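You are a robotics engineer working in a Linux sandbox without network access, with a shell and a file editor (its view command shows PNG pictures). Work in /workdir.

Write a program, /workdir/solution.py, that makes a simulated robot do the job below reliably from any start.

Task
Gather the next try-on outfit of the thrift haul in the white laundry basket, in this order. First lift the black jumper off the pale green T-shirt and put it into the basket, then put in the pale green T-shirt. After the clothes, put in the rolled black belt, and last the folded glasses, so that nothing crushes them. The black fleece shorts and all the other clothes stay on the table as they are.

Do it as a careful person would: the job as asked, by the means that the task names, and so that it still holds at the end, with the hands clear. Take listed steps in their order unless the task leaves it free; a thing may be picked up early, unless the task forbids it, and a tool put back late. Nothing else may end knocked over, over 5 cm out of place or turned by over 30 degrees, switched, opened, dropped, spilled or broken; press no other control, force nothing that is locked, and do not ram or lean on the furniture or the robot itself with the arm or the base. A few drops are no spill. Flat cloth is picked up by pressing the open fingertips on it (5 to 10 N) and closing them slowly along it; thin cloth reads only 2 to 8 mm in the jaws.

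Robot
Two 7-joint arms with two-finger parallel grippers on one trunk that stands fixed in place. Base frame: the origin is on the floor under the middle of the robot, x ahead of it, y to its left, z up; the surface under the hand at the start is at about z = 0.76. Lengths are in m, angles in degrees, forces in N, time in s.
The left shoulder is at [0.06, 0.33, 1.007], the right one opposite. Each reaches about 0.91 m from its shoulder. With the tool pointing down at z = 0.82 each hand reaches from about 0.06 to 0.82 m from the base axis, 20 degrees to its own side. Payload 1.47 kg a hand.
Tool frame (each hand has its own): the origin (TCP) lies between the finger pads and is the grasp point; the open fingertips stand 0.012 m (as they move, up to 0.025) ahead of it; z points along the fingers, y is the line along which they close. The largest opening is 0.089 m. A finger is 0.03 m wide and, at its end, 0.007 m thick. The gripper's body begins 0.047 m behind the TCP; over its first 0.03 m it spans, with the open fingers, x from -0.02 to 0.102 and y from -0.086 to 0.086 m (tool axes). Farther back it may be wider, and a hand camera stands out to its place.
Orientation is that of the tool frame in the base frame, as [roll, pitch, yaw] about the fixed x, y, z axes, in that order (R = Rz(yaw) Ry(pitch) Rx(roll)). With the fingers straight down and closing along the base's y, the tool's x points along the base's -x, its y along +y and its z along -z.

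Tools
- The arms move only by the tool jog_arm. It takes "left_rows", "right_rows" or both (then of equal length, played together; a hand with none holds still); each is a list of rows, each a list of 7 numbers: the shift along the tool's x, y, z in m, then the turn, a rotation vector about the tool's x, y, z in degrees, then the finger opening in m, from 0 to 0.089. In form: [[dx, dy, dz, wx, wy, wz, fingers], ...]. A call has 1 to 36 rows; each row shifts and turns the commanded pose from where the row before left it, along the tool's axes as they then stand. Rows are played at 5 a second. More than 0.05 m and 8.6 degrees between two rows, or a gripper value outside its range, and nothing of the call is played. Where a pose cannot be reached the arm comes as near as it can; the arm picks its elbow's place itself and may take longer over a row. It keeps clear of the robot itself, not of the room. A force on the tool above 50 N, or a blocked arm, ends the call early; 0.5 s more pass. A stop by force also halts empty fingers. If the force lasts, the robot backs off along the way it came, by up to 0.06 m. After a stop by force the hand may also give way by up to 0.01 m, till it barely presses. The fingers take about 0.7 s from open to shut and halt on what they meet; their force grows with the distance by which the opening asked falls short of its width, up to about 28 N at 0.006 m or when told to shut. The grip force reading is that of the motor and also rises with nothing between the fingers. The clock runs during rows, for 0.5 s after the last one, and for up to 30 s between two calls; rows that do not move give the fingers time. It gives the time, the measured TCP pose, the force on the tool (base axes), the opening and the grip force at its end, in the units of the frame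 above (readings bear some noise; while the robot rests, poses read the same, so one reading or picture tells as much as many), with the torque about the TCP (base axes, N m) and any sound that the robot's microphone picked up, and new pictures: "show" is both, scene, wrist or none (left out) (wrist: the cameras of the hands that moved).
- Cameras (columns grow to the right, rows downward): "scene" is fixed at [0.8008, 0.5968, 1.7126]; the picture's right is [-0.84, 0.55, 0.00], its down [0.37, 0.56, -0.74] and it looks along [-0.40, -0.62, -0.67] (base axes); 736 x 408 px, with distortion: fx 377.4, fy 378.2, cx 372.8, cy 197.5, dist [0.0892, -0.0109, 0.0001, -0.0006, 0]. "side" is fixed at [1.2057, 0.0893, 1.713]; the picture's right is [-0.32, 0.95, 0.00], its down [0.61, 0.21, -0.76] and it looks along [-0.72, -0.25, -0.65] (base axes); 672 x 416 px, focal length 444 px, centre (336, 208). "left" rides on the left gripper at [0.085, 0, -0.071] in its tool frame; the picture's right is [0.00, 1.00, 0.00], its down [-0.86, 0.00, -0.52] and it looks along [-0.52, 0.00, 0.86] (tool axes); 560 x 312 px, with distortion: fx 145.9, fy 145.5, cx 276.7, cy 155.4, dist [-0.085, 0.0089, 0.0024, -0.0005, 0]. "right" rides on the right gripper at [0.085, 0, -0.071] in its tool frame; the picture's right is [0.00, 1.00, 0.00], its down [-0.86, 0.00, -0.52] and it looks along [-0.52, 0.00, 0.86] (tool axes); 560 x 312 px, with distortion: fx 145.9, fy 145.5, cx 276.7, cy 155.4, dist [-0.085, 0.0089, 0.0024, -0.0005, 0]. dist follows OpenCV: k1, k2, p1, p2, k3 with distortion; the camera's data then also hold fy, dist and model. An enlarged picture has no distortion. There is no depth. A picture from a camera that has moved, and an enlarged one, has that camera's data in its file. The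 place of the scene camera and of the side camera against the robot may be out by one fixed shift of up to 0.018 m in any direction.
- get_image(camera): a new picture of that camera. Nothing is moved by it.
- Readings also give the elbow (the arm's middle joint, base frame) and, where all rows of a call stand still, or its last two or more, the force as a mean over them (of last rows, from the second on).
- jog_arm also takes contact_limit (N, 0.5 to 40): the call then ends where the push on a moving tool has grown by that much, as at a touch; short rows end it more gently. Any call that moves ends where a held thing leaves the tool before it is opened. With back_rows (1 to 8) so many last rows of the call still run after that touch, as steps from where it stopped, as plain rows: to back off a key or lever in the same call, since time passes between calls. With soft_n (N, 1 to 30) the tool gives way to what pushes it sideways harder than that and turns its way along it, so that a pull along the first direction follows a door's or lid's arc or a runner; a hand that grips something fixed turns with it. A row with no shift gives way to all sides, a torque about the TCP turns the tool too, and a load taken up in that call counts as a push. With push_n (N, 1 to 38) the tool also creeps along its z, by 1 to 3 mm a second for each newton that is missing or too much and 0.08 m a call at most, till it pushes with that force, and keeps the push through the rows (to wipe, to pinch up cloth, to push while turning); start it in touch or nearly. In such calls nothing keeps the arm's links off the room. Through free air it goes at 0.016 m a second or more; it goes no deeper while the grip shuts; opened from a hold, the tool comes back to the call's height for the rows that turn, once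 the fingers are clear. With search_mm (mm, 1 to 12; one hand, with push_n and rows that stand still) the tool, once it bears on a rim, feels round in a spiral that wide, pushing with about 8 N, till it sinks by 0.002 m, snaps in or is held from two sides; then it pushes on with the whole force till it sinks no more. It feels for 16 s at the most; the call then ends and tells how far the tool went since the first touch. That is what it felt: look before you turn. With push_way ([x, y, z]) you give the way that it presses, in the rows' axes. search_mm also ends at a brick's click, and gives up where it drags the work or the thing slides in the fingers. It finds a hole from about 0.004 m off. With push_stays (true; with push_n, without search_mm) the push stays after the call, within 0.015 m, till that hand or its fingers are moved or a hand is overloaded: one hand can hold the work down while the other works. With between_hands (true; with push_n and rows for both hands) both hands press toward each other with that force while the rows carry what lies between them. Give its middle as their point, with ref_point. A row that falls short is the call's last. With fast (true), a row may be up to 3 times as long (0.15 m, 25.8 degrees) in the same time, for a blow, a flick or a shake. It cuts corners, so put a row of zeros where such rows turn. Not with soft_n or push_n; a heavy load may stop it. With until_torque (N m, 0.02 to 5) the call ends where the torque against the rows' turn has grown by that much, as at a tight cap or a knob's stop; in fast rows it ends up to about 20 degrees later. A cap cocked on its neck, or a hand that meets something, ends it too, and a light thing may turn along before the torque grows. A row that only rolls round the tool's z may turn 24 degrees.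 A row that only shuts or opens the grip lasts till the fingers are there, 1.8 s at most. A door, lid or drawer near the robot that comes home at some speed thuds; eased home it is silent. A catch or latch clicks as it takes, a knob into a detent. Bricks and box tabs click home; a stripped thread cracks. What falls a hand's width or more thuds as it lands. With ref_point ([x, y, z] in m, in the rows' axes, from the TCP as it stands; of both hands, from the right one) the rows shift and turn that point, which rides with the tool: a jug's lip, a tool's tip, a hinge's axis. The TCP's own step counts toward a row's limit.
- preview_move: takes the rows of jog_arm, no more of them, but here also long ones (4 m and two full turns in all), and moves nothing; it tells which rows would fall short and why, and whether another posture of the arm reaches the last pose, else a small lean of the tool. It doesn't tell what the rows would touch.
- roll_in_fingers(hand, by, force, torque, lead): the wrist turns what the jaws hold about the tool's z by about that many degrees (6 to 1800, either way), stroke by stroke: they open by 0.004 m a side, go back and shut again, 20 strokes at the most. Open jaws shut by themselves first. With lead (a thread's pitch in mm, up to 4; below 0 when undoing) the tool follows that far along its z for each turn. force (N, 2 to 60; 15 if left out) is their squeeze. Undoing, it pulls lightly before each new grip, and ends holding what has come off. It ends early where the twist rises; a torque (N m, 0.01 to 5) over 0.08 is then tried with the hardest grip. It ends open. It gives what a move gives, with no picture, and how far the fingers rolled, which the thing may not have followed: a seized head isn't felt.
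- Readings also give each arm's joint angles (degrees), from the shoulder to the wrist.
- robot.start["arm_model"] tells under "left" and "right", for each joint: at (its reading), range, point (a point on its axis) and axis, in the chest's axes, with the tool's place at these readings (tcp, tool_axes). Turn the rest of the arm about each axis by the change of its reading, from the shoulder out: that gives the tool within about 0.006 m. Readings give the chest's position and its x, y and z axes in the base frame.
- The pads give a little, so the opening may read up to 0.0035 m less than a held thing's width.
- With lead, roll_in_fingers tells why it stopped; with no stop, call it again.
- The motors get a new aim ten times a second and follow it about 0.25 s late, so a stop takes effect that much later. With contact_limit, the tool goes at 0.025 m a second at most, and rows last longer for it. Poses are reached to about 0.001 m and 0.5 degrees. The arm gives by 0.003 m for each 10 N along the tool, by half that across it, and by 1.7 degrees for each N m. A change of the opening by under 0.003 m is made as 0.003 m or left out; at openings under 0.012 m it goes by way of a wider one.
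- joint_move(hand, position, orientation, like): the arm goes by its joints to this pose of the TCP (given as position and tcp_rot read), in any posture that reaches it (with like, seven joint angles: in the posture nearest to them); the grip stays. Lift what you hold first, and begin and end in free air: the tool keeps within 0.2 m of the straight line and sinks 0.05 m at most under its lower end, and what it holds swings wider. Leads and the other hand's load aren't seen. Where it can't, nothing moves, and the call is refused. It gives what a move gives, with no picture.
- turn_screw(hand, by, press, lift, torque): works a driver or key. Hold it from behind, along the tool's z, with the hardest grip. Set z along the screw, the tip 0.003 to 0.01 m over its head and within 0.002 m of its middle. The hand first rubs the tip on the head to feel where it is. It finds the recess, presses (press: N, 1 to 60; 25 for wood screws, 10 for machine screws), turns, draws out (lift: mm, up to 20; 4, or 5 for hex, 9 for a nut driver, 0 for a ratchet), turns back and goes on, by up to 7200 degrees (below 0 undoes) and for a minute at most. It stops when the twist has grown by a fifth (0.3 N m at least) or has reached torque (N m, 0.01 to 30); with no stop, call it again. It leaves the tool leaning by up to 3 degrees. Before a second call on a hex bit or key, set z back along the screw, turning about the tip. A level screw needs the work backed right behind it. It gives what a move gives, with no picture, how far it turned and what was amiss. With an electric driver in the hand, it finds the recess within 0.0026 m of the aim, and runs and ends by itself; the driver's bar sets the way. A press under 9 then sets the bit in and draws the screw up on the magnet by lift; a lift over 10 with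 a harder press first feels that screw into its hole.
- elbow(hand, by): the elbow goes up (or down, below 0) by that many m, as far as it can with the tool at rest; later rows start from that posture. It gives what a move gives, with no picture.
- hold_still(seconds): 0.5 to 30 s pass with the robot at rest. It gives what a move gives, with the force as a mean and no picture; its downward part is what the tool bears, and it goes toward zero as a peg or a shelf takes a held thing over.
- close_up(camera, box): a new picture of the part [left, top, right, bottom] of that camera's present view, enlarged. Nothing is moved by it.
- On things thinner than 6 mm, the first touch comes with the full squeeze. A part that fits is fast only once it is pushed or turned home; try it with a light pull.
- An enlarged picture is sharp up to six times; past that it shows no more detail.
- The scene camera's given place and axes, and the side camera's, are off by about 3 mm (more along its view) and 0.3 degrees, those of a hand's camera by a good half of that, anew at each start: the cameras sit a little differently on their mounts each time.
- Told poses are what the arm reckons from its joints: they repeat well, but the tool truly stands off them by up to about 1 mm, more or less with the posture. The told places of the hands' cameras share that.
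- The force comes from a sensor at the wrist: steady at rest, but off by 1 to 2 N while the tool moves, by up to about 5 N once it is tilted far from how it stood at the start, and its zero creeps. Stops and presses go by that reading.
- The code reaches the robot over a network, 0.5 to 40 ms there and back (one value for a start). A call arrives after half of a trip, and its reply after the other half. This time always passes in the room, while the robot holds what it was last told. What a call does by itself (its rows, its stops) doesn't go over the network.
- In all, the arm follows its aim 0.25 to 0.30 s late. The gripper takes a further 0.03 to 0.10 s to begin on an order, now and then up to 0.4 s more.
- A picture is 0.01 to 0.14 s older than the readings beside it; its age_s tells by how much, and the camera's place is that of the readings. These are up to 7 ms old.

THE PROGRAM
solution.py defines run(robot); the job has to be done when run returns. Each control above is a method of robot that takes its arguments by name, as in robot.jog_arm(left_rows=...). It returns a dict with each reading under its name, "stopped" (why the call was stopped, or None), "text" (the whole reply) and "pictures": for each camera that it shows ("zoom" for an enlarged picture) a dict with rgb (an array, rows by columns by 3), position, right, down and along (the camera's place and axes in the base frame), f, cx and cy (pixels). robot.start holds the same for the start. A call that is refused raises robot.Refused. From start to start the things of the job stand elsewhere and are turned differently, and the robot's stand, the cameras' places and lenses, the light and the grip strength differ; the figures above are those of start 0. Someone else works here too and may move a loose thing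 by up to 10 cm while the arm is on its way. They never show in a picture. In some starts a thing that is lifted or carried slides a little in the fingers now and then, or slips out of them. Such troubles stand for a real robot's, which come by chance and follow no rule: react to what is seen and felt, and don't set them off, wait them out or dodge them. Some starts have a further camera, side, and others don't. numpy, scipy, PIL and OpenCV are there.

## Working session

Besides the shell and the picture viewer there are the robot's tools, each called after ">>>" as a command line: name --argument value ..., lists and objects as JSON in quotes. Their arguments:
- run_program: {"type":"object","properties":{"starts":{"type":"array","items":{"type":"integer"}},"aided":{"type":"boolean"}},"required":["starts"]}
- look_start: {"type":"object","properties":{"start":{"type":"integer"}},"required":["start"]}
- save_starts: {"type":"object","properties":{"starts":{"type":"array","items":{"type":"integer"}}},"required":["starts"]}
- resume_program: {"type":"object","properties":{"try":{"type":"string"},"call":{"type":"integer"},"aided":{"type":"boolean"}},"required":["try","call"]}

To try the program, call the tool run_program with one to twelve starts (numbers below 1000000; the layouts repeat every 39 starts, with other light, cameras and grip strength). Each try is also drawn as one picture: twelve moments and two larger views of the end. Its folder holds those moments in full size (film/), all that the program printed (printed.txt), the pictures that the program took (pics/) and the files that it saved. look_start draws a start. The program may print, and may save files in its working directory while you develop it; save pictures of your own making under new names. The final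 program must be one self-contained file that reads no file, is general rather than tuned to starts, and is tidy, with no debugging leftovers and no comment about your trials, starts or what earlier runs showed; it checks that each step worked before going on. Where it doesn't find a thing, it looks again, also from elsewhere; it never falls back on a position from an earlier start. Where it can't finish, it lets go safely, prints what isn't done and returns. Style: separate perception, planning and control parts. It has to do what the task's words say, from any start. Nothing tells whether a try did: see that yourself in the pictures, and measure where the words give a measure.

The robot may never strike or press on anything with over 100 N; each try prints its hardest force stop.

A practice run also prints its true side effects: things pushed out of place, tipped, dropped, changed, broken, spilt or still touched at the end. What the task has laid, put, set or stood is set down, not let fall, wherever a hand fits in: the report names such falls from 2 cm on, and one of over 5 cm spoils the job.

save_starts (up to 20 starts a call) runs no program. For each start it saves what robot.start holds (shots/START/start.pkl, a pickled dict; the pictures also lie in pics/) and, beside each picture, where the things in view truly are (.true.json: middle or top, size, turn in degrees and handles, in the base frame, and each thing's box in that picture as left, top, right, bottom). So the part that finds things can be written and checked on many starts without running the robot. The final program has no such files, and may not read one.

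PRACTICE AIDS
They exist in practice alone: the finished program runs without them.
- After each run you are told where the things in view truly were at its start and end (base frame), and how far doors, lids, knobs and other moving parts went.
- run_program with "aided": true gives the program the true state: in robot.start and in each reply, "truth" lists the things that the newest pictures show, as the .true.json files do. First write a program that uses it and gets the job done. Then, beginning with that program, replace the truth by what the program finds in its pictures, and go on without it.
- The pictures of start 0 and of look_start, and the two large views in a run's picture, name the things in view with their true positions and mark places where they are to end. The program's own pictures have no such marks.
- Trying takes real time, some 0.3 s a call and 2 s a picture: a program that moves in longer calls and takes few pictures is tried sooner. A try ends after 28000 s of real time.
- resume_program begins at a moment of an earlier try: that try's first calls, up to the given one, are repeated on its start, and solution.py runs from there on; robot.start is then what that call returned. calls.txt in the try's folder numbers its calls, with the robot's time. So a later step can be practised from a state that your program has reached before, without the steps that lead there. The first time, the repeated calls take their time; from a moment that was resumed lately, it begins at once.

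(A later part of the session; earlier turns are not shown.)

```bash
cd /workdir && cat src/00_head.py src/10_arm.py src/20_view.py src/25_basket.py
```

```text
"""Gather a jumper, a T-shirt, a rolled belt and folded glasses in a laundry basket.

Parts: geometry and models, perception, planning, control, and the job itself.
Lengths are in m, forces in N and angles in degrees, all in the robot's base frame.
"""
import itertools
from dataclasses import dataclass

import cv2
import numpy as np
from scipy import ndimage, optimize
from scipy.spatial.transform import Rotation

HANDS = ("left", "right")
OTHER = {"left": "right", "right": "left"}
OWN_SIDE = {"left": 1.0, "right": -1.0}
UP = np.array([0.0, 0.0, 1.0])
TABLE_Z = 0.76
WIDE_OPEN = 0.089


# ---------------------------------------------------------------------------
# Geometry and models
# ---------------------------------------------------------------------------

def turn_z(angle):
    c, s = np.cos(np.radians(angle)), np.sin(np.radians(angle))
    return np.array([[c, -s, 0.0], [s, c, 0.0], [0.0, 0.0, 1.0]])


def turn_y(angle):
    c, s = np.cos(np.radians(angle)), np.sin(np.radians(angle))
    return np.array([[c, 0.0, s], [0.0, 1.0, 0.0], [-s, 0.0, c]])


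def heading(angle):
    """Level unit vector(s) at that angle from the base's x."""
    angle = np.radians(angle)
    return np.stack([np.cos(angle), np.sin(angle)], axis=-1)


def bearing(vector):
    return float(np.degrees(np.arctan2(vector[1], vector[0])))


def wrapped(angle, period=360.0):
    return (angle + period / 2) % period - period / 2


def at_height(xy, z):
    xy = np.asarray(xy, float)[..., :2]
    return np.concatenate([xy, np.broadcast_to(np.asarray(z, float)[..., None], xy.shape[:-1] + (1,))], axis=-1)


def distance(a, b):
    """Level distance between two points."""
    return float(np.hypot(a[0] - b[0], a[1] - b[1]))


@dataclass
class Stance:
    """A pose with the elbow up: the fingers lean away from the shoulder, and roll is the last joint's angle."""

    point: np.ndarray
    lean: float = 0.0
    roll: float = 0.0


class ArmModel:
    """Kinematics of one arm, and spheres that cover its links and its gripper."""

    LONGEST = 0.638        # shoulder to wrist, a little short of a straight elbow
    WELL_BENT = 0.612      # shoulder to wrist, with the elbow clearly bent
    SHORTEST = 0.165       # shoulder to wrist, a little short of a folded elbow
    TOOL_LENGTH = 0.247    # wrist to TCP, along the fingers
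    WRIST_OFFSET = 0.076   # wrist to TCP, across the fingers

    def __init__(self, hand, start):
        model = start["arm_model"][hand]
        origin, axes = np.array(start["chest position"]), np.array(start["chest axes"])
        self.hand = hand
        self.at = np.array(model["at"])
        self.range = np.array(model["range"])
        self.points = origin + np.array(model["point"]) @ axes
        self.axes = np.array(model["axis"]) @ axes
        self.axes /= np.linalg.norm(self.axes, axis=1, keepdims=True)
        self.tcp = origin + np.array(model["tcp"]) @ axes
        self.tool = Rotation.from_matrix((np.array(model["tool_axes"]) @ axes).T).as_matrix()
        self.shoulder = self.points[0]
        self._cross = np.array([np.cross(np.eye(3), axis) for axis in self.axes])
        self._cover()

    def _cover(self):
        p, a = self.points, -OWN_SIDE[self.hand] * self.axes
        upper = (p[2] - p[1]) / np.linalg.norm(p[2] - p[1])
        fore = a[4] * np.sign(a[4] @ (p[4] - p[3]))
        wrist_top = self.tcp - self.TOOL_LENGTH * self.tool[:, 2]

        def tool(x, y, z):
            return self.tcp + self.tool @ [x, y, z]

        chains = [
            (1, 0.048, [p[1], p[1] + 0.075 * a[1], p[1] + 0.075 * a[1] + 0.10 * upper, p[1] + 0.12 * upper]),
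            (2, 0.046, [p[1] + 0.13 * upper, p[1] + 0.21 * upper, p[3], p[3] - 0.03 * a[3]]),
            (3, 0.046, [p[3] - 0.03 * a[3], p[3] - 0.075 * a[3], p[4] - 0.26 * fore - 0.05 * a[3],
                        p[4] - 0.24 * fore]),
            (4, 0.040, [p[4] - 0.23 * fore, p[4] - 0.15 * fore, p[4] - 0.08 * fore - 0.05 * a[5],
                        p[4] - 0.05 * a[5], p[4] + 0.01 * a[5]]),
            (5, 0.042, [p[4], wrist_top, tool(0, 0, -0.16)]),
            (6, 0.045, [tool(0, 0, -0.16), tool(0, 0, -0.10)]),
            (6, 0.025, [tool(0, -0.062, -0.065), tool(0, 0.062, -0.065)]),
            (6, 0.030, [tool(-0.025, 0, -0.09), tool(0.075, 0, -0.085)]),
            (6, 0.016, [tool(0, -0.05, -0.03), tool(0, -0.045, 0.0)]),
            (6, 0.016, [tool(0, 0.05, -0.03), tool(0, 0.045, 0.0)]),
        ]
        spheres = []
        for link, radius, chain in chains:
            for first, last in zip(chain, chain[1:]):
                count = int(np.linalg.norm(last - first) / 0.025) + 2
                spheres += [(link, radius, centre) for centre in np.linspace(first, last, count)]
        self.sphere_link, self.sphere_radius, self._centres = (np.array(column) for column in zip(*spheres))

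    def _links(self, joints):
        """Rotation and shift of every link from the model's posture, for rows of joint angles."""
        change = np.radians(np.atleast_2d(joints) - self.at)[..., None, None]
        own = np.eye(3) + np.sin(change) * self._cross + (1 - np.cos(change)) * (self._cross @ self._cross)
        own_shift = self.points - np.einsum("njab,jb->nja", own, self.points)
        turns, shifts = own.copy(), own_shift.copy()
        for j in range(1, 7):
            turns[:, j] = turns[:, j - 1] @ own[:, j]
            shifts[:, j] = shifts[:, j - 1] + np.einsum("nab,nb->na", turns[:, j - 1], own_shift[:, j])
        return turns, shifts

    def spheres(self, joints):
        turns, shifts = self._links(joints)
        link = self.sphere_link
        return np.einsum("nsab,sb->nsa", turns[:, link], self._centres) + shifts[:, link]

    def forward(self, joints):
        """TCP and tool axes for rows of joint angles."""
        turns, shifts = self._links(joints)
        return turns[:, 6] @ self.tcp + shifts[:, 6], turns[:, 6] @ self.tool

    def polar(self, points):
        """Bearing, level distance and height of points, seen from the shoulder."""
        offset = np.asarray(points, float) - self.shoulder
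        return (np.degrees(np.arctan2(offset[..., 1], offset[..., 0])),
                np.hypot(offset[..., 0], offset[..., 1]), offset[..., 2])

    def wrist(self, points, lean):
        """Place of the wrist in the arm's upright plane, with the fingers leaning outward by lean."""
        _, out, up = self.polar(points)
        s, c = np.sin(np.radians(lean)), np.cos(np.radians(lean))
        return (out - self.TOOL_LENGTH * s - self.WRIST_OFFSET * c,
                up + self.TOOL_LENGTH * c - self.WRIST_OFFSET * s)

    def fitting_lean(self, points, wish=0.0):
        """The lean nearest to the wish at which the elbow is neither stretched nor folded shut."""
        _, out, up = self.polar(points)
        far, tool = np.hypot(out, up), np.hypot(self.TOOL_LENGTH, self.WRIST_OFFSET)
        in_line = np.degrees(np.arctan2(out, -up) - np.arctan2(self.WRIST_OFFSET, self.TOOL_LENGTH))

        def swing(span):
            return np.degrees(np.arccos(np.clip((far ** 2 + tool ** 2 - span ** 2) / (2 * far * tool), -1, 1)))

        return np.clip(wish, in_line - swing(self.LONGEST), in_line - swing(self.SHORTEST))

    def ceiling(self, points):
        """The greatest height that the TCP reaches above points."""
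        reach = self.LONGEST + np.hypot(self.TOOL_LENGTH, self.WRIST_OFFSET) - 0.003
        return self.shoulder[2] + np.sqrt(np.maximum(reach ** 2 - self.polar(points)[1] ** 2, 0))

    def place(self, angle, out, z):
        """The point at a bearing and a level distance from the shoulder, at height z."""
        return at_height(self.shoulder[:2] + np.asarray(out)[..., None] * heading(angle), z)

    def stance(self, point, lean=0.0, roll=0.0):
        point = np.asarray(point, float)
        return Stance(point, float(self.fitting_lean(point, lean)), float(roll))

    def drawn_in(self, stance):
        """The same stance, or one a little nearer the shoulder if the elbow would be almost straight."""
        out, up = self.wrist(stance.point, stance.lean)
        excess = 1 - self.WELL_BENT / np.hypot(out, up)
        if excess <= 0:
            return stance
        angle, far, _ = self.polar(stance.point)
        return Stance(self.place(angle, far - excess * out, stance.point[2] - excess * up), stance.lean, stance.roll)

    def sweep(self, first, last, step=0.04, turn=7.0):
        """Points, leans and rolls of the way round the shoulder from one stance to another."""
        ends = np.array([[*self.polar(s.point)[:2], s.point[2], s.lean, s.roll] for s in (first, last)])
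        fine = np.linspace(ends[0], ends[1], 200)
        points = self.place(*fine[:, :3].T)
        leans = self.fitting_lean(points, fine[:, 3])
        turning = np.hypot(np.abs(np.diff(fine[:, 0])) + np.abs(np.diff(fine[:, 4])), np.diff(leans))
        effort = np.maximum(np.linalg.norm(np.diff(points, axis=0), axis=1) / step, turning / turn)
        effort = np.concatenate([[0.0], np.cumsum(effort + 1e-9)])
        marks = np.linspace(0, effort[-1], int(np.ceil(effort[-1])) + 1)[1:]
        table = np.column_stack([points, leans, fine[:, 4]])
        table = np.column_stack([np.interp(marks, effort, column) for column in table.T])
        return table[:, :3], table[:, 3], table[:, 4]

    def upright_joints(self, points, lean, roll):
        """Joint angles of the elbow-up posture; NaN where the pose is out of reach."""
        out, up = self.wrist(points, lean)
        upper, fore = np.hypot(0.293, 0.0525), np.hypot(0.3425, 0.0775)
        upper_set, fore_set = np.degrees(np.arctan2(0.0525, 0.293)), np.degrees(np.arctan2(0.0775, 0.3425))
        cosine = (out ** 2 + up ** 2 - upper ** 2 - fore ** 2) / (2 * upper * fore)
        bend = np.arccos(np.where(np.abs(cosine) < 1, cosine, np.nan))
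        pitch = np.arctan2(out, up) - np.arctan2(fore * np.sin(bend), upper + fore * np.cos(bend))
        second, fourth = np.degrees(pitch) - upper_set, np.degrees(bend) + upper_set + fore_set
        first = -OWN_SIDE[self.hand] * self.polar(points)[0]
        joints = np.stack(np.broadcast_arrays(first, second, 0.0, fourth, 0.0, 180 - second - fourth - lean, roll), -1)
        within = np.all((joints > self.range[:, 0] + 3) & (joints < self.range[:, 1] - 3), axis=-1)
        return np.where(within[..., None], joints, np.nan)

    def orientation(self, point, lean, roll):
        """Tool axes of the elbow-up posture; at roll 0 the camera is on the side away from the shoulder."""
        spin = OWN_SIDE[self.hand] * (roll + 180.0)
        return turn_z(self.polar(point)[0]) @ turn_y(-lean) @ turn_z(spin) @ np.diag([-1.0, 1.0, -1.0])

    def roll_for(self, point, closing):
        """The roll at which the tool's y has that bearing."""
        return wrapped(OWN_SIDE[self.hand] * (closing - 90.0 - self.polar(point)[0]) - 180.0)


@dataclass
class Basket:
    """The laundry basket: a tapered tub with rounded corners and a flat rim."""

    centre: np.ndarray
    yaw: float

    RIM_Z = TABLE_Z + 0.27
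    FLOOR_Z = TABLE_Z + 0.007
    RIM = (0.290, 0.195, 0.100)      # half length, half width, corner radius
    MOUTH = (0.268, 0.173, 0.078)
    FLOOR = (0.230, 0.135, 0.070)

    def to_base(self, local):
        return np.asarray(local) @ turn_z(self.yaw)[:2, :2].T + self.centre

    def to_local(self, points):
        return (np.asarray(points, float)[..., :2] - self.centre) @ turn_z(self.yaw)[:2, :2]

    def outside(self, points, shape):
        """Level distance of points beyond a rounded rectangle round the basket's middle; negative within."""
        half_length, half_width, radius = shape
        local = np.abs(self.to_local(points))
        x, y = local[..., 0] - half_length + radius, local[..., 1] - half_width + radius
        return np.hypot(np.maximum(x, 0), np.maximum(y, 0)) + np.minimum(np.maximum(x, y), 0) - radius

    def outline(self, shape):
        """Points round such a rectangle, about 0.01 m apart, with the bearings of their outward normals."""
        half_length, half_width, radius = shape
        corners = np.array([[1, 1], [-1, 1], [-1, -1], [1, -1]]) * [half_length - radius, half_width - radius]
        centres, normals = [], []
        for i, corner in enumerate(corners):
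            straight = np.linspace(corner, corners[(i + 1) % 4], 19 if i % 2 else 38, endpoint=False)
            centres += [corner] * 14 + list(straight)
            normals += list(np.linspace(90 * i, 90 * i + 90, 14, endpoint=False)) + [90 * i + 90] * len(straight)
        return self.to_base(np.array(centres) + radius * heading(normals)), np.array(normals) + self.yaw

    def screens(self, eye, points):
        """Whether the basket stands between an eye and low points."""
        screened = np.zeros(points.shape[:-1], bool)
        for share in (0.1, 0.4, 0.7, 1.0):
            z = self.FLOOR_Z + share * (self.RIM_Z - self.FLOOR_Z)
            crossing = points + (eye - points) * np.clip((z - points[..., 2:]) / (eye[2] - points[..., 2:]), 0, 1)
            screened |= self.outside(crossing, np.add(self.FLOOR, share * np.subtract(self.RIM, self.FLOOR))) < 0.008
        return screened

    def gap(self, points):
        """Distance of points from the basket's walls and rim."""
        z = points[..., 2]
        share = np.clip((z - self.FLOOR_Z) / (self.RIM_Z - self.FLOOR_Z), 0, 1)
        wall_shape = [low + share * (high - low) for low, high in zip(self.FLOOR, self.MOUTH)]
        wall = np.hypot(self.outside(points, wall_shape), np.maximum(z - self.RIM_Z, 0))
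        beside = np.maximum(np.maximum(self.outside(points, self.RIM), -self.outside(points, self.MOUTH)), 0)
        return np.minimum(wall, np.hypot(beside, np.maximum(np.abs(z - self.RIM_Z + 0.01) - 0.01, 0)))


@dataclass
class Pinch:
    """A place where cloth may be pinched, with the wished bearing of the closing line."""

    point: np.ndarray
    closing: float
    cost: float = 0.0
    leeway: float = 90.0


@dataclass
class Sighting:
    """A small thing on the table: its middle, and the bearing of its length (glasses) or buckle (belt)."""

    xy: np.ndarray
    angle: float = None
    score: float = 0.0
    on_edge: bool = False


# ---------------------------------------------------------------------------
# Perception
# ---------------------------------------------------------------------------

class View:
    """One picture with its camera, and the part of it that the robot itself leaves free."""

    def __init__(self, picture, on_hand=True):
        self.rgb = np.asarray(picture["rgb"], np.float32)
        self.on_hand = on_hand
        self.position = np.array(picture["position"], float)
        self.axes = np.array([picture["right"], picture["down"], picture["along"]], float)
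        self.focal = np.array([picture["f"], picture.get("fy", picture["f"])], float)
        self.centre = np.array([picture["cx"], picture["cy"]], float)
        self.dist = np.array(picture.get("dist", np.zeros(5)), float)
        self.size = np.array(self.rgb.shape[1::-1])
        self.free = np.ones(self.rgb.shape[:2], np.uint8)

    def depth(self, points):
        return (np.asarray(points, float) - self.position) @ self.axes[2]

    def project(self, points):
        """Pixels of base points, and which of them fall in the picture."""
        local = (np.asarray(points, float) - self.position) @ self.axes.T
        depth = np.maximum(local[..., 2], 1e-3)
        x, y = np.clip(local[..., 0] / depth, -4, 4), np.clip(local[..., 1] / depth, -4, 4)
        k1, k2, p1, p2, k3 = self.dist
        r2 = x * x + y * y
        scale = 1 + r2 * (k1 + r2 * (k2 + r2 * k3))
        pixels = np.stack([x * scale + 2 * p1 * x * y + p2 * (r2 + 2 * x * x),
                           y * scale + p1 * (r2 + 2 * y * y) + 2 * p2 * x * y], axis=-1) * self.focal + self.centre
        inside = (local[..., 2] > 0.02) & np.all((pixels > 1) & (pixels < self.size - 2), axis=-1)
        return pixels, inside

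    def hide(self, body):
        """Marks the pixels that a convex body covers, given points on its outline."""
        body = body[self.depth(body) > 0.01]
        if len(body) > 2:
            pixels = np.clip(self.project(body)[0], -5000, 5000).astype(np.int32)
            cv2.fillConvexPoly(self.free, cv2.convexHull(pixels), 0)

    def hide_spheres(self, centres, radii):
        rays = centres - self.position
        rays /= np.linalg.norm(rays, axis=1, keepdims=True)
        first = np.cross(rays, self.axes[1] + 0.1 * self.axes[0])
        first /= np.linalg.norm(first, axis=1, keepdims=True)
        rings = heading(np.arange(0, 360, 36)) @ np.stack([first, np.cross(rays, first)], axis=1)
        for outline in centres[:, None] + radii[:, None, None] * rings:
            self.hide(outline)

    def hide_gripper(self, tcp, tool, opening):
        """Marks the body and the fingers of the gripper that this camera rides on."""
        half = opening / 2
        boxes = [((-0.03, 0.034), (-0.041, 0.041), (-0.10, -0.047))]
        for side in (-1, 1):
            boxes.append(((-0.018, 0.018), (side * (half - 0.002), side * (half + 0.012)), (-0.03, 0.030 - 0.3 * half)))
            boxes.append(((-0.018, 0.020), (side * 0.6 * half, side * (half + 0.022)), (-0.08, -0.018)))
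        for box in boxes:
            self.hide(tcp + np.array(list(itertools.product(*box))) @ tool.T)

    def sample(self, points):
        """Colours at a grid of base points, and where they can be trusted."""
        pixels, inside = self.project(points)
        pixels = pixels.astype(np.float32)
        free = cv2.remap(self.free, pixels, None, cv2.INTER_NEAREST)
        return cv2.remap(self.rgb, pixels, None, cv2.INTER_LINEAR, borderMode=cv2.BORDER_REPLICATE), inside & (free > 0)


def disc(radius):
    """A round kernel; its radius is in cells."""
    span = np.arange(-int(radius), int(radius) + 1)
    return (np.hypot(span[:, None], span) <= radius).astype(np.uint8)


class Map:
    """What views show on a level plane, as a grid whose rows run along x and whose columns run along y."""

    def __init__(self, views, centre, half, z, pitch):
        steps = np.arange(-int(half / pitch), int(half / pitch) + 1) * pitch
        self.pitch = pitch
        self.xy = np.stack(np.meshgrid(steps + centre[0], steps + centre[1], indexing="ij"), axis=-1)
        self.rgb, self.seen = views[0].sample(at_height(self.xy, z))
        for view in views[1:]:
            rgb, seen = view.sample(at_height(self.xy, z))
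            self.rgb[seen] = rgb[seen]
            self.seen |= seen

    def smooth(self, image, length):
        return cv2.GaussianBlur(np.asarray(image, np.float32), (0, 0), length / self.pitch)

    def logs(self, blur, grain=6.0):
        """Logarithms of red, green and blue: in them, light and colour cast are plain offsets."""
        return np.moveaxis(np.log(self.smooth(self.rgb, blur) + grain), -1, 0)

    def inset(self, mask):
        """How far each cell lies within a mask."""
        return cv2.distanceTransform(np.asarray(mask, np.uint8), cv2.DIST_L2, 5) * self.pitch

    def opened(self, mask, radius):
        return cv2.morphologyEx(mask.astype(np.uint8), cv2.MORPH_OPEN, disc(radius / self.pitch)) > 0

    def closed(self, mask, radius):
        return cv2.morphologyEx(mask.astype(np.uint8), cv2.MORPH_CLOSE, disc(radius / self.pitch)) > 0

    def area(self, mask):
        return float(np.count_nonzero(mask)) * self.pitch ** 2

    def patches(self, mask, least):
        """The connected parts of a mask with at least that area, the largest first."""
        labels, count = ndimage.label(mask)
        sizes = np.bincount(labels.ravel(), minlength=count + 1)[1:] * self.pitch ** 2
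        return [labels == i + 1 for i in np.argsort(-sizes) if sizes[i] >= least]

    def at(self, image, xy):
        """Values of an image on this grid at base points."""
        cells = np.moveaxis((np.asarray(xy, float) - self.xy[0, 0]) / self.pitch, -1, 0)
        return ndimage.map_coordinates(np.asarray(image, np.float32), cells.reshape(2, -1), order=1).reshape(cells.shape[1:])

    def offsets(self, half):
        """Base offsets of the cells of a square kernel."""
        steps = np.arange(-int(half / self.pitch), int(half / self.pitch) + 1) * self.pitch
        return np.stack(np.meshgrid(steps, steps, indexing="ij"), axis=-1)

    def peak(self, score):
        cell = np.unravel_index(np.argmax(score), score.shape)
        return self.xy[cell], float(score[cell])


# -- the basket ---------------------------------------------------------------

def edge_field(chart, blur, faint=5.0):
    """Edges as vectors of their doubled bearing, no longer than 1, so that light and dark sides count alike."""
    logs = chart.logs(blur)
    along_x, along_y = (gradient / chart.pitch for gradient in np.gradient(logs, axis=(1, 2)))
    field = np.stack([(along_x ** 2 - along_y ** 2).mean(0), (2 * along_x * along_y).mean(0)])
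    return field / (np.hypot(*field) + faint ** 2) * (chart.inset(chart.seen) > 3 * blur)


def rim_points(basket):
    """Points along both edges of the rim, with the doubled bearings of their normals."""
    points, normals = (np.concatenate(part) for part in zip(basket.outline(Basket.RIM), basket.outline(Basket.MOUTH)))
    return points, heading(2 * normals).T


def search_basket(views, near, span):
    """The poses within span of a place at which the rim lies best on the edges of all views."""
    charts = [Map([view], near, span + 0.36, Basket.RIM_Z, 0.005) for view in views]
    chart = charts[0]
    field = sum(np.array([each.smooth(part, 0.004 if view.on_hand else 0.008) for part in edge_field(each, 0.004)])
                for view, each in zip(views, charts))
    allowed = np.abs(chart.xy - near[:2]).max(axis=-1) <= span
    middle, found = int(0.35 / chart.pitch), []
    for yaw in np.arange(0.0, 180.0, 3.0):
        points, normals = rim_points(Basket(np.zeros(2), yaw))
        cells = tuple(np.round(points / chart.pitch).astype(int).T + middle)
        score = 0.0
        for part, weights in zip(field, normals):
            kernel = np.zeros((2 * middle + 1,) * 2, np.float32)
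            np.add.at(kernel, cells, weights)
            score = score + cv2.filter2D(part, -1, kernel, borderType=cv2.BORDER_CONSTANT)
        centre, value = chart.peak(np.where(allowed, score, -np.inf))
        found.append((value, Basket(centre, yaw)))
    return [basket for _, basket in sorted(found, key=lambda each: -each[0])[:4]]


def find_basket(views, near, span):
    """The basket, and how well its rim fits from 0 to 1; the last fit prefers the hands' cameras, which are exact."""
    guesses = search_basket(views, near, span)
    charts = [Map([view], guesses[0].centre, 0.45, Basket.RIM_Z, 0.003)
              for view in [view for view in views if view.on_hand] or views]
    fields = [edge_field(chart, 0.003) for chart in charts]
    field = np.array([charts[0].smooth(part, 0.002) for part in sum(fields)])

    def misfit(pose):
        points, normals = rim_points(Basket(pose[:2], pose[2]))
        return -np.mean(sum(charts[0].at(part, points) * weights for part, weights in zip(field, normals)))

    simplex = np.vstack([np.zeros(3), np.diag([0.008, 0.008, 2.0])])
    best = min((optimize.minimize(misfit, pose, method="Nelder-Mead",
                                  options={"initial_simplex": pose + simplex, "xatol": 1e-3, "fatol": 1e-3})
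                for pose in np.array([[*guess.centre, guess.yaw] for guess in guesses])), key=lambda fit: fit.fun)
    basket = Basket(best.x[:2], float(best.x[2]))
    seen = sum(chart.at(chart.seen, rim_points(basket)[0]).mean() for chart in charts)
    return basket, float(-best.fun / max(seen, 0.7))


class BasketWatch:
    """Follows the basket with the fixed cameras. They are off by a steady shift, so they tell just how it has moved."""

    GOOD_FIT = 0.52

    def __init__(self, basket, views):
        self.origin = basket
        fits = {camera: find_basket([view], basket.centre, 0.06) for camera, view in views.items() if not view.on_hand}
        self.seen_as = {camera: seen for camera, (seen, fit) in fits.items() if fit > self.GOOD_FIT}

    def place(self, camera, view, near):
        """Where the basket stands by that camera's view; None if too much of it is hidden."""
        (seen, fit), before = find_basket([view], near, 0.15), self.seen_as[camera]
        if fit < self.GOOD_FIT:
            return None
        return Basket(self.origin.centre + seen.centre - before.centre,
                      self.origin.yaw + wrapped(seen.yaw - before.yaw, 180.0))
```

```bash
cd /workdir && cat src/30_cloth.py src/35_small.py
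```

```text
# -- the clothes --------------------------------------------------------------

class Colours:
    """A map sorted by colour. Colours are taken against the table's own, which undoes light and colour cast."""

    def __init__(self, view, centre, half, z, pitch=0.004):
        self.chart = chart = Map([view], centre, half, z, pitch)
        red, green, blue = chart.logs(0.003) - self.table_logs(view)[:, None, None]
        light, over_red, over_blue = (red + green + blue) / 3, green - red, green - blue
        self.black = chart.seen & (light < -1.0)
        self.green = (chart.seen & (light > -0.9) & (over_red > 0.06) & (over_blue < 0.5)
                      & (over_red + 0.6 * over_blue > 0.115))
        self.bare = chart.seen & (light > -0.7) & (np.abs(over_red) < 0.15) & (np.abs(over_blue) < 0.25) & ~self.green

    @staticmethod
    def table_logs(view):
        """The prevailing light colour in front of the robot."""
        chart = Map([view], (0.58, -0.08), 0.40, TABLE_Z, 0.008)
        logs = chart.logs(0.004)[:, chart.seen] if chart.seen.any() else np.log(view.rgb.reshape(-1, 3).T + 6.0)
        logs = logs[:, logs.mean(axis=0) >= np.percentile(logs.mean(axis=0), 45)]
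        return np.median(logs - logs.mean(axis=0), axis=1) + np.median(logs.mean(axis=0))


def pinches_on(chart, cloth, middle, z, margin=0.045):
    """Places well within a piece of cloth, the nearer its middle the better; the jaws close across its length."""
    inset = chart.inset(cloth)
    spread = np.cov(chart.xy[cloth].T)
    across = bearing(np.linalg.eigh(spread)[1][:, 0])
    sparse = np.zeros_like(cloth)
    sparse[::4, ::4] = True
    chosen = sparse & (inset >= min(margin, 0.7 * inset.max()))
    costs = (np.linalg.norm(chart.xy[chosen] - middle, axis=1) / 0.05) ** 2
    order = np.argsort(costs)[:70]
    return [Pinch(at_height(xy, z), across, cost) for xy, cost in zip(chart.xy[chosen][order], costs[order])]


class Pile:
    """Finds the two garments on the table, and tells the jumper from the other black clothes."""

    CENTRE, HALF = (0.62, 0.0), 0.62

    def __init__(self):
        self.others = None       # the other black clothes, as the first look showed them
        self.place = None        # where the jumper lay on the T-shirt
        self.outline = None      # points round the part of the table that the two covered
        self.touched = False

    def forget_if_untouched(self):
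        if not self.touched:
            self.others = None

    def _sort(self, view, basket):
        colours = Colours(view, self.CENTRE, self.HALF, TABLE_Z + 0.03)
        chart = colours.chart
        on_table = (chart.xy[..., 0] > 0.22) & ~basket.screens(view.position, at_height(chart.xy, TABLE_Z + 0.03))
        return chart, chart.opened(colours.black & on_table, 0.02), chart.opened(colours.green & on_table, 0.007)

    def jumper(self, view, basket):
        chart, black, green = self._sort(view, basket)
        if self.others is None:
            return self._first_look(chart, black, green)
        cloth = chart.patches(chart.opened(black & ~self.others, 0.046), 0.02)
        cloth = [patch for patch in cloth if chart.xy[patch][:, 0].mean() > 0.3]
        if not cloth:
            return []
        return pinches_on(chart, cloth[0], chart.xy[cloth[0]].mean(axis=0), TABLE_Z + 0.04)

    def _first_look(self, chart, black, green):
        """The jumper is the black cloth by the green; the rest of the black reaches away to one side of it."""
        black = chart.opened(black, 0.046)
        beside_black = chart.inset(~black) < 0.03
        strips = [patch for patch in chart.patches(green, 0.001) if (patch & beside_black).any()]
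        if not strips:
            return []
        from_green = chart.inset(~strips[0])
        heaps = [patch for patch in chart.patches(black, 0.04) if from_green[patch].min() < 0.03]
        if not heaps:
            return []
        heap = heaps[0]
        middle = chart.xy[heap & (from_green < 0.19)].mean(axis=0)
        along = np.linalg.eigh(np.cov(chart.xy[heap].T))[1][:, 1]
        along *= np.sign(along @ (chart.xy[heap].mean(axis=0) - chart.xy[strips[0]].mean(axis=0)))
        beyond = (chart.xy - middle) @ along
        if chart.seen[np.linalg.norm(chart.xy - middle, axis=-1) < 0.16].mean() < 0.95:
            return []
        self.place = middle
        self.others = (beyond > 0.085) & (chart.inset(~heap) < 0.06)
        self.outline = chart.xy[(heap & (beyond < 0.085)) | strips[0]][::7]
        return [pinch for pinch in pinches_on(chart, heap, middle, TABLE_Z + 0.04, 0.07)
                if (pinch.point[:2] - middle) @ along < 0.025]

    def t_shirt(self, view, basket):
        chart, _, green = self._sort(view, basket)
        cloth = chart.patches(chart.opened(chart.closed(green, 0.012), 0.015), 0.008)
        if not cloth:
            return []
        return pinches_on(chart, cloth[0], chart.xy[cloth[0]].mean(axis=0), TABLE_Z + 0.015)

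    def t_shirt_gone(self, views, basket):
        """Whether the table shows bare where the T-shirt lay, and no camera shows the T-shirt there."""
        bare, green = [0.0], [0.0]
        for view in views:
            colours = Colours(view, self.place, 0.08, TABLE_Z + 0.015)
            visible = ~basket.screens(view.position, at_height(colours.chart.xy, TABLE_Z))
            bare.append(np.mean(colours.bare & visible))
            green.append(np.mean(colours.green))
        return max(bare) > 0.8 and max(green) < 0.1


def covers(view, point, colour):
    """Whether cloth of that colour lies all round a point, as far as the view shows it."""
    colours = Colours(view, point, 0.028, point[2])
    seen = colours.chart.seen
    return seen.mean() < 0.3 or getattr(colours, colour)[seen].mean() > 0.7


def free_places(view, known_table, basket):
    """Places with bare table all round them, between points that are known to be on the table."""
    colours = Colours(view, Pile.CENTRE, Pile.HALF, TABLE_Z)
    chart = colours.chart
    corners = np.vstack([known_table, basket.outline(Basket.FLOOR)[0]])
    table = np.zeros(chart.seen.shape, np.uint8)
    cells = ((corners - chart.xy[0, 0]) / chart.pitch)[:, ::-1].astype(np.int32)
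    cv2.fillConvexPoly(table, cv2.convexHull(np.ascontiguousarray(cells)), 1)
    room = (chart.inset(colours.bare) > 0.085) & (chart.inset(table) > 0.05) & (basket.outside(chart.xy, Basket.RIM) > 0.1)
    return chart.xy[::5, ::5][room[::5, ::5]]


def cloth_in_basket(view, basket, colour):
    """The area of one colour that shows within the basket, and pinches on what of it lies over the rim."""
    colours = Colours(view, basket.centre, 0.36, Basket.RIM_Z, 0.002)
    chart, cloth = colours.chart, getattr(colours, colour)
    within = chart.opened(cloth, 0.008) & (basket.outside(chart.xy, Basket.MOUTH) < 0)
    points, normals = basket.outline(np.mean([Basket.RIM, Basket.MOUTH], axis=0))
    covered = np.all([chart.at(cloth, points + step * heading(normals)) > 0.5 for step in (-0.006, 0.0, 0.006)], axis=0)
    width = ndimage.uniform_filter1d(covered.astype(float), 9, mode="wrap")
    over = np.flatnonzero(covered & np.roll(covered, 1))
    return chart.area(within), [Pinch(at_height(points[i], Basket.RIM_Z + 0.005), normals[i] + 90.0,
                                      6 * (width.max() - width[i]), leeway=25.0) for i in over]


def depths_in_heap(view, basket, spots):
    """How far within the outline of the clothes in the basket each spot lies; negative on the bare floor."""
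    z = Basket.FLOOR_Z + 0.04
    colours = Colours(view, basket.centre, 0.32, z)
    chart = colours.chart
    at_rim = chart.xy + (view.position[:2] - chart.xy) * (Basket.RIM_Z - z) / (view.position[2] - z)
    hidden = ~chart.seen | (basket.outside(at_rim, Basket.MOUTH) > 0)
    heap = chart.closed(chart.opened(colours.black | colours.green, 0.008) | hidden, 0.02)
    return chart.at(chart.inset(heap) - chart.inset(~heap), spots)


# -- the belt and the glasses -------------------------------------------------

BELT_RADIUS = 0.0415
BELT_TOP = TABLE_Z + 0.038


def hat(chart, image, radius, dark=True):
    """By how much things narrower than twice the radius are darker, or else lighter, than their surroundings."""
    return cv2.morphologyEx(np.asarray(image, np.float32), cv2.MORPH_BLACKHAT if dark else cv2.MORPH_TOPHAT,
                            disc(radius / chart.pitch))


def mean_under(image, kernel):
    return cv2.filter2D(image.astype(np.float32), -1, (kernel / kernel.sum()).astype(np.float32),
                        borderType=cv2.BORDER_CONSTANT)


def box_of(points):
    """Middle, length, width and bearing of the smallest rectangle round points."""
    middle, sides, angle = cv2.minAreaRect((1000 * points).astype(np.float32))
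    return np.array(middle) / 1000, max(sides) / 1000, min(sides) / 1000, angle + (90.0 if sides[0] < sides[1] else 0.0)


def open_table(chart, views, basket):
    """Cells of a map that are seen, that lie in front of the robot and that the basket does not screen."""
    screened = basket.screens(views[0].position, at_height(chart.xy, TABLE_Z + 0.02))
    return chart.seen & (chart.xy[..., 0] > 0.15) & ~screened


def find_belts(views, centre, half, basket):
    """Dark rings of windings of the roll's size, the likeliest first; failing those, a roll that stands on its edge."""
    chart = Map(views, centre, half, BELT_TOP, 0.0012)
    visible = open_table(chart, views, basket)
    if not visible.any():
        return []
    light = chart.logs(0.0007).mean(axis=0)
    dark = light < np.percentile(light[visible], 75) - 0.5
    offsets = chart.offsets(BELT_RADIUS + 0.003)
    radii, angles = np.linalg.norm(offsets, axis=-1), np.degrees(np.arctan2(offsets[..., 1], offsets[..., 0]))
    ring = (radii > 0.021) & (radii < BELT_RADIUS + 0.002)
    kernels = (np.moveaxis(heading(2 * angles), -1, 0) * ring / ring.sum()).astype(np.float32)
    field = edge_field(chart, 0.0007, 35.0)
    score = sum(cv2.filter2D(part.astype(np.float32), -1, kernel) for part, kernel in zip(field, kernels))
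    score *= visible & (mean_under(dark & chart.seen, ring) > 0.6 * mean_under(chart.seen, ring))
    found = []
    while score.max() > 0.33 and len(found) < 3:
        near, value = chart.peak(score)
        middle = middle_of_windings(chart, field, near)
        found.append(Sighting(middle, buckle_bearing(views, middle), value))
        score[np.linalg.norm(chart.xy - near, axis=-1) < 0.07] = 0.0
    return found or rolls_on_edge(views, centre, half, basket)


def middle_of_windings(chart, field, near):
    """The point through which the normals of the windings pass."""
    offsets = chart.xy - near
    radii = np.linalg.norm(offsets, axis=-1)
    ring = (radii > 0.023) & (radii < BELT_RADIUS + 0.002)
    angles = np.degrees(np.arctan2(field[1][ring], field[0][ring])) / 2
    tangents = heading(angles + 90.0)
    misses = np.sum(tangents * offsets[ring], axis=1)
    shift = np.zeros(2)
    for _ in range(4):
        weights = np.hypot(*field[:, ring]) ** 2 / (1 + ((misses - tangents @ shift) / 0.004) ** 2)
        shift = np.linalg.lstsq(tangents * weights[:, None], misses * weights, rcond=None)[0]
    return near + shift


def rolls_on_edge(views, centre, half, basket):
    """Black bars as wide as the belt and as long as its roll, with the light table all round them."""
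    chart = Map(views, centre, half, TABLE_Z + BELT_RADIUS, 0.003)
    visible = open_table(chart, views, basket)
    light = chart.logs(0.002).mean(axis=0)
    darker = hat(chart, light, 0.04)
    found = []
    for blob in chart.patches(chart.opened((darker > 0.75) & visible, 0.012), 0.0022):
        middle, length, width, angle = box_of(chart.xy[blob])
        gap = chart.inset(~blob)
        around = (gap > 0.015) & (gap < 0.035)
        lighter = visible & (light > np.median(light[blob]) + 0.45)
        if 0.07 < length < 0.11 and width < 0.068 and np.mean(lighter[around]) > 0.85:
            found.append(Sighting(middle, angle, 0.1, on_edge=True))
    return found


def buckle_bearing(views, middle):
    """The bearing in which thin golden bars stand out from the roll and end after a buckle's length."""
    chart = Map(views, middle, 0.13, TABLE_Z + 0.02, 0.001)
    red, green, blue = chart.logs(0.0007, grain=20.0)
    golden, brown = hat(chart, green - blue, 0.004, dark=False), hat(chart, red - green, 0.004, dark=False)
    thin = hat(chart, green, 0.003) + hat(chart, green, 0.003, dark=False)
    bars = golden + 0.2 * thin - np.maximum(brown - 0.5 * golden, 0)
    bars = chart.smooth(np.clip(bars, 0, 0.2) * (chart.inset(chart.seen) > 0.003), 0.003)
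    angles = np.arange(0.0, 360.0, 2.0)

    def strength(first, last):
        rays = middle + np.arange(first, last, 0.002)[:, None, None] * heading(angles)
        return ndimage.gaussian_filter1d(chart.at(bars, rays).mean(axis=0), 2.5, mode="wrap")

    return float(angles[np.argmax(np.sqrt(strength(0.052, 0.066) * strength(0.066, 0.08)) - 0.7 * strength(0.1, 0.12))])


def find_glasses(views, centre, half, basket):
    """Thin brown lines that fill a box of the glasses' size and leave the ground round it bare, the likeliest first."""
    chart = Map(views, centre, half, TABLE_Z + 0.025, 0.0015)
    lines = brown_lines(chart, open_table(chart, views, basket))
    coarse = Map(views[:1], centre, half - 0.005, TABLE_Z, 0.004)
    density = chart.at(chart.smooth(lines, 0.003), coarse.xy)
    offsets, angles, scores = coarse.offsets(0.125), np.arange(0.0, 180.0, 7.5), []
    for angle in angles:
        along, across = offsets @ heading(angle), np.abs(offsets @ heading(angle + 90.0))
        beside = np.abs(along) < 0.07
        front, back = (mean_under(density, beside & (across < 0.025) & (side * along > 0)) for side in (1, -1))
        beyond = mean_under(density, (np.abs(np.abs(along) - 0.1) < 0.02) & (across < 0.035))
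        flanks = mean_under(density, beside & (np.abs(across - 0.048) < 0.012))
        scores.append(np.sqrt(np.maximum(front * back, 0)) - 1.5 * beyond - 0.7 * flanks)
    score, found = np.max(scores, axis=0), []
    while score.max() > 0.13 and len(found) < 3:
        near, value = coarse.peak(score)
        angle = angles[np.argmax(scores, axis=0).flat[np.argmax(score)]]
        found.append(Sighting(*centred_on(chart.xy[lines > 0.5], near, angle), value))
        score[np.linalg.norm(coarse.xy - near, axis=-1) < 0.09] = 0.0
    return found


def brown_lines(chart, visible):
    """From 0 to 1, how clearly each cell is part of a thin line that is darker and browner than a dull ground."""
    red, green, blue = chart.logs(0.001, grain=20.0)
    brown, thin = hat(chart, red - green, 0.006, dark=False), hat(chart, blue, 0.006)
    lines = np.clip(np.minimum((brown - 0.02) / 0.04, (thin - 0.05) / 0.1), 0, 1) * (chart.inset(visible) > 0.004)
    gaudy = chart.opened(red - green > 0.65, 0.006)
    labels, _ = ndimage.label(lines > 0.2, np.ones((3, 3)))
    speck = np.bincount(labels.ravel())[labels] * chart.pitch ** 2 < 0.00004
    return lines * (~speck & (chart.inset(~gaudy) > 0.015))


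def centred_on(points, middle, angle):
    """Middle and bearing of the points that lie in a box of the glasses' size, given roughly."""
    for _ in range(2):
        axes = heading([angle, angle + 90.0])
        within = points[np.all(np.abs((points - middle) @ axes.T) < [0.085, 0.034], axis=1)]
        if len(within) < 10:
            break
        angle += wrapped(bearing(np.linalg.eigh(np.cov(within.T))[1][:, 1]) - angle, 180.0)
        axes = heading([angle, angle + 90.0])
        middle = np.percentile(within @ axes.T, [3, 97], axis=0).mean(axis=0) @ axes
    return middle, angle
```

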